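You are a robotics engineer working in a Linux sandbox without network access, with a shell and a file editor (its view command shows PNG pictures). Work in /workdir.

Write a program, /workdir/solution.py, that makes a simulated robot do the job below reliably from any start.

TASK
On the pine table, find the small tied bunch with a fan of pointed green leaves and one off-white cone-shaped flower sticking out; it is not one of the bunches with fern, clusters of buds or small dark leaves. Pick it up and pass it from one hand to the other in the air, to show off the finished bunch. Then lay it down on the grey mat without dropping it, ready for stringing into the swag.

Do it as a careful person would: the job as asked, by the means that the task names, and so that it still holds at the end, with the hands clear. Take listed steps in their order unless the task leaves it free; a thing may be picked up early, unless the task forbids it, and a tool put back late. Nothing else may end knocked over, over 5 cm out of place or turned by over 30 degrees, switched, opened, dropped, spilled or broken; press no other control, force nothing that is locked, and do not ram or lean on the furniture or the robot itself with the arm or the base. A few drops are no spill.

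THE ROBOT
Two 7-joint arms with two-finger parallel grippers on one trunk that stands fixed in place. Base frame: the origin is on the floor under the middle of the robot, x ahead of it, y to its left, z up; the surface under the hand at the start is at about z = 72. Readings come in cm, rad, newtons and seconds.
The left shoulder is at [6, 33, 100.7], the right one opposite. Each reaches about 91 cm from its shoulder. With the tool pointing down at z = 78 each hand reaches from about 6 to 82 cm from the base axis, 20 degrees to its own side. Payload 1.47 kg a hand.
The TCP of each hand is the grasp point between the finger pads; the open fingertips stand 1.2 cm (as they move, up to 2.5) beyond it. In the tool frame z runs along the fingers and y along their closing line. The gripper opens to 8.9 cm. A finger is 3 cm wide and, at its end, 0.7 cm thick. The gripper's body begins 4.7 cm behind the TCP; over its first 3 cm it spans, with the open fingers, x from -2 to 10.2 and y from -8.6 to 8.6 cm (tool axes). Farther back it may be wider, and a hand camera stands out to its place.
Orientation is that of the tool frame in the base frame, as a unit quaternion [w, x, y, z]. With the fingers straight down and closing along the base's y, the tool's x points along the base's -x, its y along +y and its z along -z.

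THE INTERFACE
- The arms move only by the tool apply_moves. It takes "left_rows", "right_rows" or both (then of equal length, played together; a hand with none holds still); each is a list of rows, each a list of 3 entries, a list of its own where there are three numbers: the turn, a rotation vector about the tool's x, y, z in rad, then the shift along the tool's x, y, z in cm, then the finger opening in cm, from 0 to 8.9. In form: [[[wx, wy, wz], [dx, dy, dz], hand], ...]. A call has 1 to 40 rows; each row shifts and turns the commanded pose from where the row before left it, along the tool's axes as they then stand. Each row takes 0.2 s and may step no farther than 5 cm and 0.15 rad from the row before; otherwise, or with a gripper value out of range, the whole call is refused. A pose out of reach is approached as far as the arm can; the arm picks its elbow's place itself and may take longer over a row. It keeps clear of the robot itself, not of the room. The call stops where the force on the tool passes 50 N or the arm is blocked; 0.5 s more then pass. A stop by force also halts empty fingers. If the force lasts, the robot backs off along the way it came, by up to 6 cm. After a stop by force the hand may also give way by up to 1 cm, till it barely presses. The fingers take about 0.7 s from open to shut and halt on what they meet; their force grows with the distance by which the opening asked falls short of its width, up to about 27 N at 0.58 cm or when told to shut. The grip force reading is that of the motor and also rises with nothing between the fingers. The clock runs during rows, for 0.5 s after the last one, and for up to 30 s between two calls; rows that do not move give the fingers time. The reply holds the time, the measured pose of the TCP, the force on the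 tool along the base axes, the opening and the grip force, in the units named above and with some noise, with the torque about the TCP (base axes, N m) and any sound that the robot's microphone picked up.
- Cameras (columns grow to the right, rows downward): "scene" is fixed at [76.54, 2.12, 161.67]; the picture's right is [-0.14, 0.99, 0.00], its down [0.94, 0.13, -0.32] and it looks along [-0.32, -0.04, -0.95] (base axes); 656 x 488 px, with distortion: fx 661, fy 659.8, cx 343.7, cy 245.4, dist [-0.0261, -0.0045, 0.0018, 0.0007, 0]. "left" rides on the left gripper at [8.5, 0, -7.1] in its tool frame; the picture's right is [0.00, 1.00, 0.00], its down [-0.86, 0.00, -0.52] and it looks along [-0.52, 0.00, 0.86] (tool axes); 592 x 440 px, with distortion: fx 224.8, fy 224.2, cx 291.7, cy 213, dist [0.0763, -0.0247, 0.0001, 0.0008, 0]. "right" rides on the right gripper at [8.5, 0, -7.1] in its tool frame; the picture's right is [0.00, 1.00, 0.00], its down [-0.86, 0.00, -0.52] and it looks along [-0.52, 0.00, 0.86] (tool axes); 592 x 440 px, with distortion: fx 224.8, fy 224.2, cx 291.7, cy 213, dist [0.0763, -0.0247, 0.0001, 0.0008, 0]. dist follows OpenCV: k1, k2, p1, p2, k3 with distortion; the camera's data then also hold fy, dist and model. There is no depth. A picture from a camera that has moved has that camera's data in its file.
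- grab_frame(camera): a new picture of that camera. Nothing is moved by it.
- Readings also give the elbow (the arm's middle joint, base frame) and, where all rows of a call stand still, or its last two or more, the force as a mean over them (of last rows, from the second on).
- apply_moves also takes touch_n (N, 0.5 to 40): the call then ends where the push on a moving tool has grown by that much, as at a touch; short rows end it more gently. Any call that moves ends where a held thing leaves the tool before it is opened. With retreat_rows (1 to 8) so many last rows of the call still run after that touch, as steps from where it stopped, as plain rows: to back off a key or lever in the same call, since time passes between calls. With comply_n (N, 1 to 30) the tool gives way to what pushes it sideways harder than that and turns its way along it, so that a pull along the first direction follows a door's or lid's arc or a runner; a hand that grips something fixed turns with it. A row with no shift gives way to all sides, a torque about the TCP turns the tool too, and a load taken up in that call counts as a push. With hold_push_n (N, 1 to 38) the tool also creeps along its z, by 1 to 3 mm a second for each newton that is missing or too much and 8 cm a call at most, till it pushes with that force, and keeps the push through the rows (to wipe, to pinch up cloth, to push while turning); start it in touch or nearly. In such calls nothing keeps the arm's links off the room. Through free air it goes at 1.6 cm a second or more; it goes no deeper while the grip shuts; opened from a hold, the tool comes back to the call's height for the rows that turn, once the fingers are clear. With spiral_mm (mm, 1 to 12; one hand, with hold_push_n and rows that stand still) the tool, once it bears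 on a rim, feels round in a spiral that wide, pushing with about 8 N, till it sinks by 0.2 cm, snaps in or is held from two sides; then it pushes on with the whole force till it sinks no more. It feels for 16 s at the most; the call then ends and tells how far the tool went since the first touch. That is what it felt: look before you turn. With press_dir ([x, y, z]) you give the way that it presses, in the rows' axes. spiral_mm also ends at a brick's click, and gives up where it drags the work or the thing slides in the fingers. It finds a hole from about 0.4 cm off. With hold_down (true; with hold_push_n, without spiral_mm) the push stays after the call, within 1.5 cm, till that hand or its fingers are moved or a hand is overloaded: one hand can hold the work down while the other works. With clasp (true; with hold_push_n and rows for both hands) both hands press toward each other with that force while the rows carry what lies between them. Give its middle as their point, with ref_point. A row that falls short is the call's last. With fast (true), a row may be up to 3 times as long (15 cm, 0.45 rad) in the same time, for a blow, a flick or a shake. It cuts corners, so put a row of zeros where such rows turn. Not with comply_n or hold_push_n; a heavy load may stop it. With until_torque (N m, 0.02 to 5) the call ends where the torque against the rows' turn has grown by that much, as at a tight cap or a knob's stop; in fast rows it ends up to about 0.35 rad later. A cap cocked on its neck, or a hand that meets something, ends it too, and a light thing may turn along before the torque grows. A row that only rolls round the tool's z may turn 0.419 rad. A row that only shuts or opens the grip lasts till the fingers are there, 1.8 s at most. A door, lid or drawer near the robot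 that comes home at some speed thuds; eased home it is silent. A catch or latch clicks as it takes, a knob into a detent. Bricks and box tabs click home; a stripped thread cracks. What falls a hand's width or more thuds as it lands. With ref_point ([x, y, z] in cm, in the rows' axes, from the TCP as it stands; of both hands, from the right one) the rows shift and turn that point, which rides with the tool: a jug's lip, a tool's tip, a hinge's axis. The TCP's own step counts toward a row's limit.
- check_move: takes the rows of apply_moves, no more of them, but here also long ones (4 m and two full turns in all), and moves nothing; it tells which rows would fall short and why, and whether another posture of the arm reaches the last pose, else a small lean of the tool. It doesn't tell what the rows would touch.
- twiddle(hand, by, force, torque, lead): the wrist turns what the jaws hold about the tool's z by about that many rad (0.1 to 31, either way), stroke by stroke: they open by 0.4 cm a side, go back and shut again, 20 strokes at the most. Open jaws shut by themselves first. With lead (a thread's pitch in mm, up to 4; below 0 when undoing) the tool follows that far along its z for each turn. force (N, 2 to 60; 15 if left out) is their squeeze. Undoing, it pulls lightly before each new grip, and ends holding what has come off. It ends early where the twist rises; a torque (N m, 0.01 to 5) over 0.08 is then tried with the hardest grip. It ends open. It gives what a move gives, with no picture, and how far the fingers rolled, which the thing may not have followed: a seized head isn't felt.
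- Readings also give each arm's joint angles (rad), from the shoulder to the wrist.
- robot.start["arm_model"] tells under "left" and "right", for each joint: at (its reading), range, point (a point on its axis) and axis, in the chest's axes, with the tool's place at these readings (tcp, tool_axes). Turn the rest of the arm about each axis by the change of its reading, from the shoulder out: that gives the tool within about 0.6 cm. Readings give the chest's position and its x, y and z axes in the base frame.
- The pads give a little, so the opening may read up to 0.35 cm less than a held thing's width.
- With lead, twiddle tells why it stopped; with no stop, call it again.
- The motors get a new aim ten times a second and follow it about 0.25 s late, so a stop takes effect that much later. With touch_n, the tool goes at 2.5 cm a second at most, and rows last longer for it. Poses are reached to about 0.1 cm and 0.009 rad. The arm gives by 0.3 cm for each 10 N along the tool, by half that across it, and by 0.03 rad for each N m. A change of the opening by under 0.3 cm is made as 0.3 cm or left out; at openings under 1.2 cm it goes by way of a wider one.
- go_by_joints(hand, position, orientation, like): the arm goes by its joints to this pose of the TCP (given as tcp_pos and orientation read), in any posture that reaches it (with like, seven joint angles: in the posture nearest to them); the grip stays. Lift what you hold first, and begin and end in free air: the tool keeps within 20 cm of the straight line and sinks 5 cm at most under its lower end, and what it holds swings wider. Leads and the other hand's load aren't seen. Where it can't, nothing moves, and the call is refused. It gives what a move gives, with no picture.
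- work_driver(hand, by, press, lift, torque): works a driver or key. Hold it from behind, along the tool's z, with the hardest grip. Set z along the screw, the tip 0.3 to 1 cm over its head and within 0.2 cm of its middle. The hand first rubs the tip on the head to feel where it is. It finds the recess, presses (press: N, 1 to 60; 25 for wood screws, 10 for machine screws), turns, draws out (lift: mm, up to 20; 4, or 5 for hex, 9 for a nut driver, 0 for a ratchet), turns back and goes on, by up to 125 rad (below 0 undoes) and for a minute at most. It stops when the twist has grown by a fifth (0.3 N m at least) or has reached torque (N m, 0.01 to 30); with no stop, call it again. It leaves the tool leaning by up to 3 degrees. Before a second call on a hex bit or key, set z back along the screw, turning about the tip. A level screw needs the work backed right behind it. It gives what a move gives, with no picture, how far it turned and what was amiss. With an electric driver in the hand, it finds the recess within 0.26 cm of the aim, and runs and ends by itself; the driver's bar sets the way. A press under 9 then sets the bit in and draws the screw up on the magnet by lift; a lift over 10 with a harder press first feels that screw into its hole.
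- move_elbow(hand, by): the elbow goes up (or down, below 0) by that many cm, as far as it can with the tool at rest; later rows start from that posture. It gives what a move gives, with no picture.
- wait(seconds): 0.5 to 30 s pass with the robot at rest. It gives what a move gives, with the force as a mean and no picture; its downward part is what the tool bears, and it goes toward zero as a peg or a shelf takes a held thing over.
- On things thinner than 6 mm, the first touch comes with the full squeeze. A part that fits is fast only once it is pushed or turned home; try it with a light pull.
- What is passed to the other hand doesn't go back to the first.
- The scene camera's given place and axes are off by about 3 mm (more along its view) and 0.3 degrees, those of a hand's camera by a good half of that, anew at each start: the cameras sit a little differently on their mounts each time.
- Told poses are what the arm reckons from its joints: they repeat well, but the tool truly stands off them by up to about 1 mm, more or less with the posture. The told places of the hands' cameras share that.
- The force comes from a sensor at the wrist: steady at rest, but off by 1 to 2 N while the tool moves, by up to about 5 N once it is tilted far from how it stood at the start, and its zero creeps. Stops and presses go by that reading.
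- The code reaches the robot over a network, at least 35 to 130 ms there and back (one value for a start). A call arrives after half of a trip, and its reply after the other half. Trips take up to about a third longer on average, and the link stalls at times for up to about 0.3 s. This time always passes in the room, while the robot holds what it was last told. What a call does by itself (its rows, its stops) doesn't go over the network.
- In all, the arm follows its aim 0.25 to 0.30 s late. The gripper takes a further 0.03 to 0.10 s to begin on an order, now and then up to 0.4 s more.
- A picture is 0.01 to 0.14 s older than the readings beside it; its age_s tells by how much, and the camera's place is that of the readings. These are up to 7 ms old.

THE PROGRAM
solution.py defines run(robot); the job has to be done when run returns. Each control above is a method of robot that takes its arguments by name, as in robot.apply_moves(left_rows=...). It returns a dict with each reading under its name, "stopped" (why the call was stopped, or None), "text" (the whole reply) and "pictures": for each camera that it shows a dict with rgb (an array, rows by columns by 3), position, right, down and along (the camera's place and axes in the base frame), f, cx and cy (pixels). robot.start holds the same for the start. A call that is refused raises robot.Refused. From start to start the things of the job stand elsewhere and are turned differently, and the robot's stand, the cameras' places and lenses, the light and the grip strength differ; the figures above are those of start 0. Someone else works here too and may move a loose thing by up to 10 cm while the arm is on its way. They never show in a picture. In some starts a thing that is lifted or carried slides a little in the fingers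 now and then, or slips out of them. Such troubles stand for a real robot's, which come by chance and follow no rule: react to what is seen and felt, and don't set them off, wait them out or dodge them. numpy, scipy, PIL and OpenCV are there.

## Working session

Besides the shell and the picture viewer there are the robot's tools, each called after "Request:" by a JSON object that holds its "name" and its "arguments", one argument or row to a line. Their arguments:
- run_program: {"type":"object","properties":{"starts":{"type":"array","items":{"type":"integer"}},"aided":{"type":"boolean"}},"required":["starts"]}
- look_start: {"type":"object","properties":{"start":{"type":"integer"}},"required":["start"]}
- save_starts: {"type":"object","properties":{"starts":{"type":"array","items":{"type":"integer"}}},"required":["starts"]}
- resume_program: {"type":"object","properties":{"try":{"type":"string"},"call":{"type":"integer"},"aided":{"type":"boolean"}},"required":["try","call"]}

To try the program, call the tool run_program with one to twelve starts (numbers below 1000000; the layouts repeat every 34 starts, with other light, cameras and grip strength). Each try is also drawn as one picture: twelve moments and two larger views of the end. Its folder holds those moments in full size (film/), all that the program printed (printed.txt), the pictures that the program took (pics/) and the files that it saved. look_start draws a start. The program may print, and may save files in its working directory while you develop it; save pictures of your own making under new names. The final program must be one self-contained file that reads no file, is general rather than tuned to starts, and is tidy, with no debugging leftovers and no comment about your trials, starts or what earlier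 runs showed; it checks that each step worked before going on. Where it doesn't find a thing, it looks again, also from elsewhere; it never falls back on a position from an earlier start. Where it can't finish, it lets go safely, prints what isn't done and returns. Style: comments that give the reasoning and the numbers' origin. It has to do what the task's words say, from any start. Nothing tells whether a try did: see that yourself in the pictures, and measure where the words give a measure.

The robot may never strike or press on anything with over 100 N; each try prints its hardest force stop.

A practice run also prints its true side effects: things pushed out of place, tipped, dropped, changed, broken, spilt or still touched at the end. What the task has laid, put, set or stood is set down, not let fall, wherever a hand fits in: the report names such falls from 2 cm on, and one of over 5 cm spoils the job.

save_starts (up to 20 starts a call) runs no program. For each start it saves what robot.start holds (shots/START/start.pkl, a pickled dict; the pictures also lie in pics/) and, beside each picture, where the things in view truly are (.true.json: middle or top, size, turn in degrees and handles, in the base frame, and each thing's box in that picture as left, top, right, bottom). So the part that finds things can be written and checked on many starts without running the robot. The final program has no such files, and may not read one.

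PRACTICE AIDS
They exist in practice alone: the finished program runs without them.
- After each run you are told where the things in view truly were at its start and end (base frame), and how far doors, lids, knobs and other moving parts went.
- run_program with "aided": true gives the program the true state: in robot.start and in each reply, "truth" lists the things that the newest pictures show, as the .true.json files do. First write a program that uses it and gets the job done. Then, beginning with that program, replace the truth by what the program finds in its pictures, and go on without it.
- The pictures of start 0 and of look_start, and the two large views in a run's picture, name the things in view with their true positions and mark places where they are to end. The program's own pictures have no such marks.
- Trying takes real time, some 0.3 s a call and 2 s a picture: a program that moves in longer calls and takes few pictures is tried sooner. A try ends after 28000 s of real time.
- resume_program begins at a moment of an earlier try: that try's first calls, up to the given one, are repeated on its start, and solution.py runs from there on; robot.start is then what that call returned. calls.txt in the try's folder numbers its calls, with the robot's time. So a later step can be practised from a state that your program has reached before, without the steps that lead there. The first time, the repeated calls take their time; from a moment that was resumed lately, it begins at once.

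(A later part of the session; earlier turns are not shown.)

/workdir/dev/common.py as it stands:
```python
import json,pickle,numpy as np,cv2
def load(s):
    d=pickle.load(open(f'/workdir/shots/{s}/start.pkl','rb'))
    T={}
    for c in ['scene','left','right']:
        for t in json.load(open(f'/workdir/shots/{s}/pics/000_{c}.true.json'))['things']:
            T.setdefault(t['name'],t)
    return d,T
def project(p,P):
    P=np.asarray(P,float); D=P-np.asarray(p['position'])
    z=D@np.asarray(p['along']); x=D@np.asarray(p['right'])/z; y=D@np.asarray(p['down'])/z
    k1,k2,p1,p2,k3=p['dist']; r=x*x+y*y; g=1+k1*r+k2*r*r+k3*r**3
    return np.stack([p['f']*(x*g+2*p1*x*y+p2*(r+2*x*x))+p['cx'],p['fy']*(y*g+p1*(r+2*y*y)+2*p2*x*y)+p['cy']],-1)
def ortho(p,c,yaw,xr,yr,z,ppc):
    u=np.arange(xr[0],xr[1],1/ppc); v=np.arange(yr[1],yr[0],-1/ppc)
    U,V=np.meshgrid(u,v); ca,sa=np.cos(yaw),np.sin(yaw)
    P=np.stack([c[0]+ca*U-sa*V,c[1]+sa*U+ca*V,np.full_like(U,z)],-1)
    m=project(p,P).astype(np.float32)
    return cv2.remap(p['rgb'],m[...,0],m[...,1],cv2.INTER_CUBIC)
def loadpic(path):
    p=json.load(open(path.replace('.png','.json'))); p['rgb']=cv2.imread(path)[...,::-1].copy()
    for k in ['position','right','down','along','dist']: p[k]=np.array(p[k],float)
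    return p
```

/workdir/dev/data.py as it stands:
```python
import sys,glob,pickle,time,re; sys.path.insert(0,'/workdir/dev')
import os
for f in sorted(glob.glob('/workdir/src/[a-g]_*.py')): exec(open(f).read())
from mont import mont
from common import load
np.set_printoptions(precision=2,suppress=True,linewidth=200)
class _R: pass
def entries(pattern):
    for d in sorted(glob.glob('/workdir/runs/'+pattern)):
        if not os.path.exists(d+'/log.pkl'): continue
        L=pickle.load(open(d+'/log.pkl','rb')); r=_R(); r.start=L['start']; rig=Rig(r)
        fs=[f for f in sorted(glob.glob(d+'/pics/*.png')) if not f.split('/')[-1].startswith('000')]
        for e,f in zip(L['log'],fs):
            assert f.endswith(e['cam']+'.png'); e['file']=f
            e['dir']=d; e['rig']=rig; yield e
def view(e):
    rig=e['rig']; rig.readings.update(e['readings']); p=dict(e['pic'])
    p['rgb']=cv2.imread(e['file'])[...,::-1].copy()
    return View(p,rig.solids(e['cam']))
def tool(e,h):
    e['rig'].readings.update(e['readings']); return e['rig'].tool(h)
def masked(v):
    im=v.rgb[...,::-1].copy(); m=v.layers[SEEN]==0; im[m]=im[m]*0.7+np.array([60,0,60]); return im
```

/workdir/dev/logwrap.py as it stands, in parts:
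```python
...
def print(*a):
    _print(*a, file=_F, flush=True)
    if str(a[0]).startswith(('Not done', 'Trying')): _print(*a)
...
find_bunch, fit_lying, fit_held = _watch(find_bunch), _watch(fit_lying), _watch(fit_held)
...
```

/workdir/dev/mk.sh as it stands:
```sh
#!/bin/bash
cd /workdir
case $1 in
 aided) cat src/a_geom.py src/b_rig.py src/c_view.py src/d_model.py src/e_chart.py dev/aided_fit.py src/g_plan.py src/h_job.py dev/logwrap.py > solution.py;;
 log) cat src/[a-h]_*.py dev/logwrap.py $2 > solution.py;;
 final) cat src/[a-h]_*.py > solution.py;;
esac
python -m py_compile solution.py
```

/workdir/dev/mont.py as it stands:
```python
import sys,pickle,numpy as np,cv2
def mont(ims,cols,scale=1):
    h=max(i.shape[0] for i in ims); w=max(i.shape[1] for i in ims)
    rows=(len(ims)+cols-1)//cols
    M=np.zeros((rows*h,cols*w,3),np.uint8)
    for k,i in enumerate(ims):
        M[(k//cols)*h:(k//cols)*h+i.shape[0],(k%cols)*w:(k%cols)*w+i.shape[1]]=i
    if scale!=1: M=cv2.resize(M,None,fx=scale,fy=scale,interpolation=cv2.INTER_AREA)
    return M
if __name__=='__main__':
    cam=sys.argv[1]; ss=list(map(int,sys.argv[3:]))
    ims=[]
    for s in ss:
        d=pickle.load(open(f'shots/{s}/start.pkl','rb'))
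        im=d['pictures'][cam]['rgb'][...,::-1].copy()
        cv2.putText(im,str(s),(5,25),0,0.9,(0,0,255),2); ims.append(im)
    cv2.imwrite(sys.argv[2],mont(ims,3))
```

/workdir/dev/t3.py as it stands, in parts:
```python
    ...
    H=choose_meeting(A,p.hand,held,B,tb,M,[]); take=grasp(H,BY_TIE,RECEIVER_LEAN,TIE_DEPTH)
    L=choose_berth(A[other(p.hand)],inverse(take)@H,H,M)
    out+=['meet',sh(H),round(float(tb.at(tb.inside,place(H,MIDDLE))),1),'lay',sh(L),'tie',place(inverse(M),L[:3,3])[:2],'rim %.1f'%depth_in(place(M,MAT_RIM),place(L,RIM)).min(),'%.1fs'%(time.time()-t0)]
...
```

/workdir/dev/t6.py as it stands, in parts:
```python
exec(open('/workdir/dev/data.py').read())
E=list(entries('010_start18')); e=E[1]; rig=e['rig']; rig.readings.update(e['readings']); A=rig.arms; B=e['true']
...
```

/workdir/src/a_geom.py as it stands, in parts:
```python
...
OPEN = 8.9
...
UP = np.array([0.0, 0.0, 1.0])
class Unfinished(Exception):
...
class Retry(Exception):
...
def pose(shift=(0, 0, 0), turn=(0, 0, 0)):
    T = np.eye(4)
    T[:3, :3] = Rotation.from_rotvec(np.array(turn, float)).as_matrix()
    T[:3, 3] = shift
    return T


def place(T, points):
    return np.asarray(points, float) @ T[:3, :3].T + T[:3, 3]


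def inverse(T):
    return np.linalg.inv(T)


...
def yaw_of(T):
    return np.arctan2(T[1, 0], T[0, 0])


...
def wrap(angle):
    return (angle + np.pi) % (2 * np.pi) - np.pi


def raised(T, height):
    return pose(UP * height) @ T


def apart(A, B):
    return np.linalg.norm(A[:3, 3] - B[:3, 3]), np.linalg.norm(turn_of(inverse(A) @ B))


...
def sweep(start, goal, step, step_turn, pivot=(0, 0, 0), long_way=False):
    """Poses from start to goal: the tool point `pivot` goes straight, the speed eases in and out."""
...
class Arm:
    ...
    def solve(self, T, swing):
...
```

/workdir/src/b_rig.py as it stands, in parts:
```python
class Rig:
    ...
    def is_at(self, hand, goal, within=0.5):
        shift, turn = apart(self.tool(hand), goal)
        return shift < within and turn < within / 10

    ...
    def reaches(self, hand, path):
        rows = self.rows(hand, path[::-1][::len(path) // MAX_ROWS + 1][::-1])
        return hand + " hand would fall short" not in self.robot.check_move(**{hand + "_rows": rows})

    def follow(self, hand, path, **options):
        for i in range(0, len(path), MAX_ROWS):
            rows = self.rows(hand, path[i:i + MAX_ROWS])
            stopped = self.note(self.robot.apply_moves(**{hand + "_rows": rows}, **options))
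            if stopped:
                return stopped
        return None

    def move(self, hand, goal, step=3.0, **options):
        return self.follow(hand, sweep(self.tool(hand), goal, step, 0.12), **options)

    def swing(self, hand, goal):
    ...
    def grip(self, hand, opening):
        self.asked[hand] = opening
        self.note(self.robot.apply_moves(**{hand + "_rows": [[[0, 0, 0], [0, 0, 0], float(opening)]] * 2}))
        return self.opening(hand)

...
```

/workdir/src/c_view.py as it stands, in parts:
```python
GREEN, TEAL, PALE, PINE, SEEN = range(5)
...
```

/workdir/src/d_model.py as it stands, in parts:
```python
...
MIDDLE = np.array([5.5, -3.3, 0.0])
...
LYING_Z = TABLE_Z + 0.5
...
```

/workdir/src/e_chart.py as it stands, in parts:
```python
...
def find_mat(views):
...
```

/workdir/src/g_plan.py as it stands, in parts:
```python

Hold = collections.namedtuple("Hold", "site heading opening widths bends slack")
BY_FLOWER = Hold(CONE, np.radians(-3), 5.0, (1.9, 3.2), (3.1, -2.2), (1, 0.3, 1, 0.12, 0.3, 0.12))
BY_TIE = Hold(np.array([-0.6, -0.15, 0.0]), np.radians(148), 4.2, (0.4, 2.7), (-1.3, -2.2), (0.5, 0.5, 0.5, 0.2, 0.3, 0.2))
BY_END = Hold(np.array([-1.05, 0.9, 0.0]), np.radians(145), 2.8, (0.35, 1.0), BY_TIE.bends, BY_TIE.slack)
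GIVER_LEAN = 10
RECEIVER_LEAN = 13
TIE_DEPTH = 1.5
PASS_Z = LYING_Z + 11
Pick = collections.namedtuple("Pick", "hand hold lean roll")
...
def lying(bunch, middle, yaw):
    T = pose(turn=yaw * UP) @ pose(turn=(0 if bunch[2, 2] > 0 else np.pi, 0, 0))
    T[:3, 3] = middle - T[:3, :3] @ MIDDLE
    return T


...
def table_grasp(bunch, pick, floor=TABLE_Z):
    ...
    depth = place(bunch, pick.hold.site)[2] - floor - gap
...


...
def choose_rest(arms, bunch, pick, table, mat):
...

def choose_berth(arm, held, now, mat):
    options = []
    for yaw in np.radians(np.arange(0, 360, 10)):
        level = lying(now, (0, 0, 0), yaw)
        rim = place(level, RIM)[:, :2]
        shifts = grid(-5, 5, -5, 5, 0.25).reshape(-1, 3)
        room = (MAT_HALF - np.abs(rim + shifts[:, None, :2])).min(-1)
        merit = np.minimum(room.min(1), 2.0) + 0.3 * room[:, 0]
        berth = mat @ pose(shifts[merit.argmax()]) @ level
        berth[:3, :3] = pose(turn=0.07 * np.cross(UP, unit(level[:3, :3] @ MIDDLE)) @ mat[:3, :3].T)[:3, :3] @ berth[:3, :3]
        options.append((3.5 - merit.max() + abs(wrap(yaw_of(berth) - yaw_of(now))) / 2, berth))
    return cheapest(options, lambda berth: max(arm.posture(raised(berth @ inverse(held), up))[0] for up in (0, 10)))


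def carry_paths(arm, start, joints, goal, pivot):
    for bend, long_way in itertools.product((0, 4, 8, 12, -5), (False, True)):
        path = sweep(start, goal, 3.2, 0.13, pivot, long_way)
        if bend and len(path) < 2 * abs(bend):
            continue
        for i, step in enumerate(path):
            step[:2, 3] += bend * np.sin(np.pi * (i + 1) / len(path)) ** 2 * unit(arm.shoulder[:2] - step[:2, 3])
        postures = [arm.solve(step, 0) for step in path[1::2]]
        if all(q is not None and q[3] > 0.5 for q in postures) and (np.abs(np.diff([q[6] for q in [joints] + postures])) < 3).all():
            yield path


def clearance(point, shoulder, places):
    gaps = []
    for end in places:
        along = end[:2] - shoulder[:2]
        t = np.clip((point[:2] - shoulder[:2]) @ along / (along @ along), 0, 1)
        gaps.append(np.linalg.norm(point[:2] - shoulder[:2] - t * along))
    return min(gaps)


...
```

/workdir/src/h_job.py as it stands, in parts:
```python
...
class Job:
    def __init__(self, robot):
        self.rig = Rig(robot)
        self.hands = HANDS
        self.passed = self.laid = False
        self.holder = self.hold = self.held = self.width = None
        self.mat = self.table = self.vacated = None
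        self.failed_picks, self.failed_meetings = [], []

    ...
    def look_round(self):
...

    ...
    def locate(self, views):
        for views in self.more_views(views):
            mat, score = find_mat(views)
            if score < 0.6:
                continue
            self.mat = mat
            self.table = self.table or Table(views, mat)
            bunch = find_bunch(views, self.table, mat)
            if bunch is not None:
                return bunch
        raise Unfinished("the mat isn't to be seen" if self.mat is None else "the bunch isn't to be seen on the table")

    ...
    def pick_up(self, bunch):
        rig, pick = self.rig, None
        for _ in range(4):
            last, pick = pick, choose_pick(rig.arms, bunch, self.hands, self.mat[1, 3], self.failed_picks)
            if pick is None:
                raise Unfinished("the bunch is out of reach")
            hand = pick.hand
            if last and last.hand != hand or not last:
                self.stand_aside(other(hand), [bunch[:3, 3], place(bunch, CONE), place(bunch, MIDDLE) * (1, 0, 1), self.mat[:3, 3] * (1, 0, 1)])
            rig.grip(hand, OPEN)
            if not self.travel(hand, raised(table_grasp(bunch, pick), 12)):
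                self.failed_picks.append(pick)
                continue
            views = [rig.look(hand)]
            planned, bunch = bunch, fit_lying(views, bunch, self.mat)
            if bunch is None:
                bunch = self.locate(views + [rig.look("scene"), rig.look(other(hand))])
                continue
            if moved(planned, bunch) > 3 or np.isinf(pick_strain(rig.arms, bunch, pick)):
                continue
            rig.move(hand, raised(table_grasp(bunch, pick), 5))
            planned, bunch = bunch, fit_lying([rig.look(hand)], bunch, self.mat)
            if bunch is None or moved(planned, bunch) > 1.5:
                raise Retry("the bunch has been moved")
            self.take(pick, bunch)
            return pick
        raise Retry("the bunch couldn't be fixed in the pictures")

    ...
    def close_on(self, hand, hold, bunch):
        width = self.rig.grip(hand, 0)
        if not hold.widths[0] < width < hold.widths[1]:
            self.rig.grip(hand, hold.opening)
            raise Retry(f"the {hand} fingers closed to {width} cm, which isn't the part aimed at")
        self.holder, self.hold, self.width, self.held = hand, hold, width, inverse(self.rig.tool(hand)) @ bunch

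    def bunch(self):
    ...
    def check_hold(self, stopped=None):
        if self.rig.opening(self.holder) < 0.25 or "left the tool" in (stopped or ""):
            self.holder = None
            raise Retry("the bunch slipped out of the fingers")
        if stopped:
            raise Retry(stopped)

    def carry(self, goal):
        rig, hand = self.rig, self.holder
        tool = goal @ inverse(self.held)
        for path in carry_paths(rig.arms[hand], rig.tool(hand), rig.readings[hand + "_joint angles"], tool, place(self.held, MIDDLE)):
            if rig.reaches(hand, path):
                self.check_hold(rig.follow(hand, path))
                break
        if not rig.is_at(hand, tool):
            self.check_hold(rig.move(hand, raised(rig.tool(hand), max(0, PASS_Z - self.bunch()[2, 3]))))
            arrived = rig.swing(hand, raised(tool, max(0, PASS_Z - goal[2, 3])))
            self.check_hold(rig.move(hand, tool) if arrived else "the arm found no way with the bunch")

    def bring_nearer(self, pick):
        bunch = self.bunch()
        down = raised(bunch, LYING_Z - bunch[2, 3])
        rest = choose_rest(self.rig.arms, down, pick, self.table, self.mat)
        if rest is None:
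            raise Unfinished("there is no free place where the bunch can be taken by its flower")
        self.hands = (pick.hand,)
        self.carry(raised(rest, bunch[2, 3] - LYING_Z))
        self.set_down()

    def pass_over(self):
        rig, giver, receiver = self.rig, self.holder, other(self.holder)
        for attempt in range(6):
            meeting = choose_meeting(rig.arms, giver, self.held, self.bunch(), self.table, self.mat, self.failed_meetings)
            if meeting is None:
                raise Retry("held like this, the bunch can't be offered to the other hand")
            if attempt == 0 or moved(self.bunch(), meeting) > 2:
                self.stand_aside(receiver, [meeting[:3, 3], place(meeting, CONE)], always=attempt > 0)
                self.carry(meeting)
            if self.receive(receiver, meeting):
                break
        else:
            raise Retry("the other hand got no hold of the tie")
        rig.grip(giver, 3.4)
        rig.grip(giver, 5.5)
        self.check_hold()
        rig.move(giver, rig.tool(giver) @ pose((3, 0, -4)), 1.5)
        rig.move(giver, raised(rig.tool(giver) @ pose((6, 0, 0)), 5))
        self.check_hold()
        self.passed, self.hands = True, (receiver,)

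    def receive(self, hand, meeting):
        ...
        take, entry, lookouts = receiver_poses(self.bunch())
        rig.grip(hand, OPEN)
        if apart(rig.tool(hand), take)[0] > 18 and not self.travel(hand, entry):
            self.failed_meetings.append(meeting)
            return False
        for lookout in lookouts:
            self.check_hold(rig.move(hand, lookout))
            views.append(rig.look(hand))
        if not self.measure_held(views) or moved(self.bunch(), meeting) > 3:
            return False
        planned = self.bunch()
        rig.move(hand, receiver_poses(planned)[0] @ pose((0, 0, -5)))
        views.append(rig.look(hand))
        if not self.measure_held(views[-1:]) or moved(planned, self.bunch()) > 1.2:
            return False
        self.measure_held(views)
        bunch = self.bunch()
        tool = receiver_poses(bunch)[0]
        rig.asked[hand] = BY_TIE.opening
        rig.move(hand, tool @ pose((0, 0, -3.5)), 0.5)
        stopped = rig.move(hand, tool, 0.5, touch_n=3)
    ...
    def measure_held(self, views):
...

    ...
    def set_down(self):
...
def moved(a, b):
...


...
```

```bash
cd /workdir && cat > dev/t7.py <<'E'
exec(open('/workdir/dev/data.py').read())
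E=[e for e in entries(sys.argv[1])]
ims=[]
for e in E:
    if e['n'] in map(int,sys.argv[3:]):
        v=view(e); im=masked(v); g=(v.layers[GREEN]>0.5).astype(np.uint8)
        cv2.drawContours(im,cv2.findContours(g,cv2.RETR_LIST,cv2.CHAIN_APPROX_NONE)[0],-1,(0,0,255),1); cv2.putText(im,'%d %s'%(e['n'],e['cam']),(5,20),0,0.7,(0,255,255),2); ims.append(im)
cv2.imwrite(sys.argv[2],mont(ims,3))
E
grep -n "FIT none" -B3 -A8 runs/010_start7/trace.txt | cut -c1-150; python dev/t7.py 010_start7 view/s7a.png 21 22 23
```

```text
18- 18  35.2 r bring_nearer/set_down/grip         [ 37.35 -36.66  75.91] op 8.89/3.72
19- 19  37.2 r bring_nearer/set_down/move         [ 37.35 -36.59  78.93] op 8.89/3.72
20- 20  38.8 r bring_nearer/set_down/move         [ 37.32 -36.65  87.88] op 8.89/3.72
21:     find_bunch n=3 q=[0.42, 0.38] FIT none
22- 24  42.2 l locate/more_views/grip             [ 42.7   42.85 103.69] op 8.89/3.72
23- 25  44.3 l locate/more_views/swing            [ 25.    62.02 105.99] op 8.89/3.72
24- 26  45.7 r locate/more_views/grip             [ 37.33 -36.62  87.88] op 8.89/8.84
25- 27  50.9 r locate/more_views/swing            [ 24.99 -61.98 106.05] op 8.89/8.84
26-     find_bunch n=6 q=[0.83, 0.55] tie [-0.05  0.18 -0.03] cone [-0.06  0.14 -0.03] rot [ 0. -0. -0.]
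27- 31  54.3 r pick_up/grip                       [ 25.   -61.98 106.02] op 8.89/8.84
28- 32  58.4 r pick_up/travel/swing               [ 37.22 -36.18  86.97] op 8.89/8.84
29-     fit_lying n=1 q=[0.89] tie [ 0.16  0.3  -0.07] cone [ 0.15  0.22 -0.02] rot [ 0. -0. -0.]
```

View /workdir/view/s7a.png

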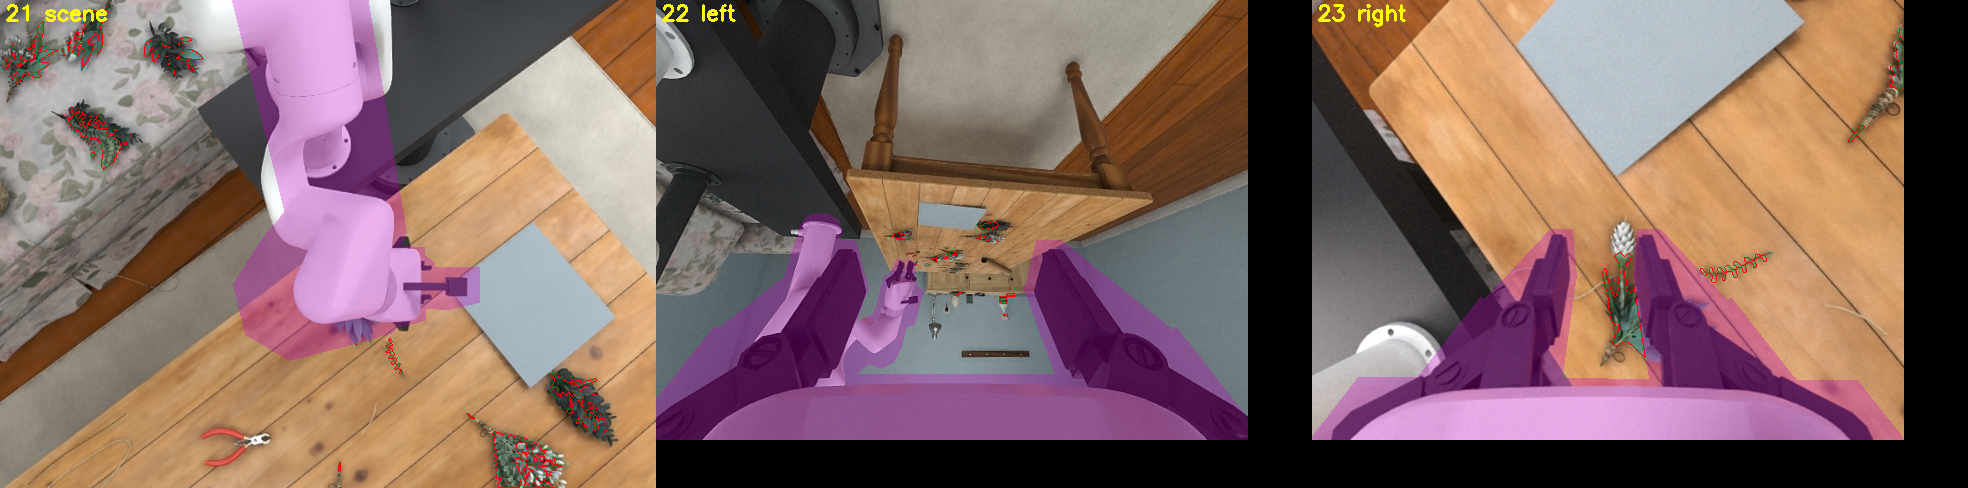

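```bash
cd /workdir && cat > dev/sub.py <<'E'
def sub(f,a,b,n=1):
    f='/workdir/'+f; s=open(f).read(); assert s.count(a)>=1,(f,a); open(f,'w').write(s.replace(a,b) if n==0 else s.replace(a,b,n))
def block(f,a,b,new):
    f='/workdir/'+f; s=open(f).read(); i=s.index(a); j=s.index(b,i) if b else len(s); open(f,'w').write(s[:i]+new+s[j:])
E
python - <<'E'
exec(open('dev/sub.py').read())
g='src/g_plan.py'; h='src/h_job.py'
sub(g,"TIE_DEPTH = 1.5","TIE_DEPTH = 1.8")
block(g,"def carry_paths","def clearance",'''def carry_paths(arm, start, joints, goal, pivot):
    def staged(tool, near, far):
        out = (place(tool, pivot) - arm.shoulder) * (1, 1, 0)
        reach, height = np.linalg.norm(out), max(place(start, pivot)[2], place(goal, pivot)[2])
        return pose(out * (np.clip(reach, near, far) / reach - 1) + (height - place(tool, pivot)[2]) * UP) @ tool

    for (near, far), long_way in itertools.product(((0, 99), (30, 66), (36, 58), (42, 50)), (False, True)):
        first, last = staged(start, near, far), staged(goal, near, far)
        path = sweep(start, first, 3.2, 0.13) + sweep(first, last, 3.2, 0.13, pivot, long_way) + sweep(last, goal, 3.2, 0.13)
        postures = [arm.solve(step, 0) for step in path[1::2]]
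        if all(q is not None and q[3] > 0.35 for q in postures) and (np.abs(np.diff([q[6] for q in [joints] + postures])) < 3).all():
            yield path


''')
sub(g,"def choose_berth(arm, held, now, mat):","def choose_berth(arm, held, now, mat, failed):")
sub(g,"        options.append((3.5 - merit.max() + abs(wrap(yaw_of(berth) - yaw_of(now))) / 2, berth))","        spurned = sum(3 * (apart(berth, miss)[1] < 0.5) for miss in failed)\n        options.append((3.5 - merit.max() + abs(wrap(yaw_of(berth) - yaw_of(now))) / 2 + spurned, berth))")
sub('dev/t3.py',"inverse(take)@H,H,M)","inverse(take)@H,H,M,[])")
block(h,"    def carry(self","    def pass_over",'''    def carry(self, goal):
        rig, hand = self.rig, self.holder
        tool = goal @ inverse(self.held)
        for path in carry_paths(rig.arms[hand], rig.tool(hand), rig.readings[hand + "_joint angles"], tool, place(self.held, MIDDLE)):
            if rig.reaches(hand, path):
                self.check_hold(rig.follow(hand, path))
                break
        if not rig.is_at(hand, tool):
            self.check_hold(rig.move(hand, raised(rig.tool(hand), max(0, PASS_Z - self.bunch()[2, 3]))))
            arrived = rig.swing(hand, raised(tool, max(0, PASS_Z - goal[2, 3])))
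            self.check_hold(rig.move(hand, tool) if arrived else None)
        return rig.is_at(hand, tool)

    def bring_nearer(self, pick):
        rest = choose_rest(self.rig.arms, self.vacated, pick, self.table, self.mat)
        if rest is None or not self.carry(raised(rest, self.bunch()[2, 3] - self.vacated[2, 3])):
            self.failed_picks.append(pick)
            raise Retry("no free place was reached where the bunch can be taken by its flower")
        self.hands = (pick.hand,)
        self.set_down()

''')
sub(h,"""                self.carry(meeting)
            if self.receive""","""                if not self.carry(meeting):
                    self.failed_meetings.append(meeting)
                    continue
            if self.receive""")
sub(h,"""        self.measure_held(views)
        bunch = self.bunch()
        tool = receiver""","""        self.measure_held(views)
        tie = BY_TIE.site
        excess = place(self.bunch(), tie)[2] - place(rig.tool(self.holder) @ self.taken, tie)[2]
        bunch = raised(self.bunch(), -np.clip(excess, 0.1, 0.6))
        tool = receiver""")
sub(h,"        self.holder, self.hold, self.width, self.held = hand, hold, width, inverse(self.rig.tool(hand)) @ bunch\n","        self.holder, self.hold, self.width = hand, hold, width\n        self.held = self.taken = inverse(self.rig.tool(hand)) @ bunch @ pose(turn=(0, hold.droop * np.sign(bunch[2, 2]), 0))\n")
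sub(h,"self.holder = self.hold = self.held = self.width = None","self.holder = self.hold = self.held = self.taken = self.width = self.left_at = None")
sub(g,"widths bends slack","widths droop bends slack")
sub(g,"(1.9, 3.2), (3.1","(1.9, 3.2), np.radians(3), (3.1")
sub(g,"(0.4, 2.7), (-1.3","(0.4, 2.7), 0, (-1.3")
sub(g,"(0.35, 1.0), BY","(0.35, 1.0), 0, BY")
block(h,"        for _ in range(4):\n            self.check_hold()\n            views = self.look_round()","        self.set_down()\n        self.laid = True",'''        failed = []
        for _ in range(6):
            self.check_hold()
            views = self.look_round()
            self.measure_held(views)
            mat, score = find_mat(views)
            if score > 0.5:
                self.mat = mat
            berth = choose_berth(rig.arms[hand], self.held, self.bunch(), self.mat, failed)
            if berth is None:
                raise Unfinished("the mat is out of reach")
            hover = raised(berth, 5)
            arrived = moved(self.bunch(), hover) < 1.5
            if not self.carry(hover):
                failed.append(berth)
            elif arrived:
                break
''')
sub(h,"""        self.holder = None
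        rig.grip(hand, self.width + 1.2)
        rig.move(hand, raised(rig.tool(hand), 3), 0.7)
""","""        bunch = self.bunch()
        self.holder, self.left_at = None, lying(bunch, (*place(bunch, MIDDLE)[:2], LYING_Z), yaw_of(bunch))
        rig.grip(hand, self.width + 1.2)
        rig.move(hand, raised(rig.tool(hand), 3), 0.7)
        rig.asked[hand] = OPEN
""")
sub(h,"""            bunch = find_bunch(views, self.table, mat)
""","""            bunch = find_bunch(views, self.table, mat)
            if bunch is None and self.left_at is not None:
                bunch = fit_lying(views, self.left_at, mat)
""")
E
python - <<'E'
exec(open('/workdir/dev/data.py').read())
E=list(entries('010_start18')); e=E[1]; rig=e['rig']; rig.readings.update(e['readings']); A=rig.arms; B=e['true']
p=Pick('right',BY_FLOWER,18,-10); G=table_grasp(B,p); held=inverse(G)@B; G=raised(G,4)
H=lying(B,np.array([60,8,PASS_Z]),np.radians(-80)); goal=H@inverse(held)
print([len(p) for p in carry_paths(A['right'],G,e['readings']['right_joint angles'],goal,place(held,MIDDLE))])
E
dev/mk.sh log
```

```text
[51]
```

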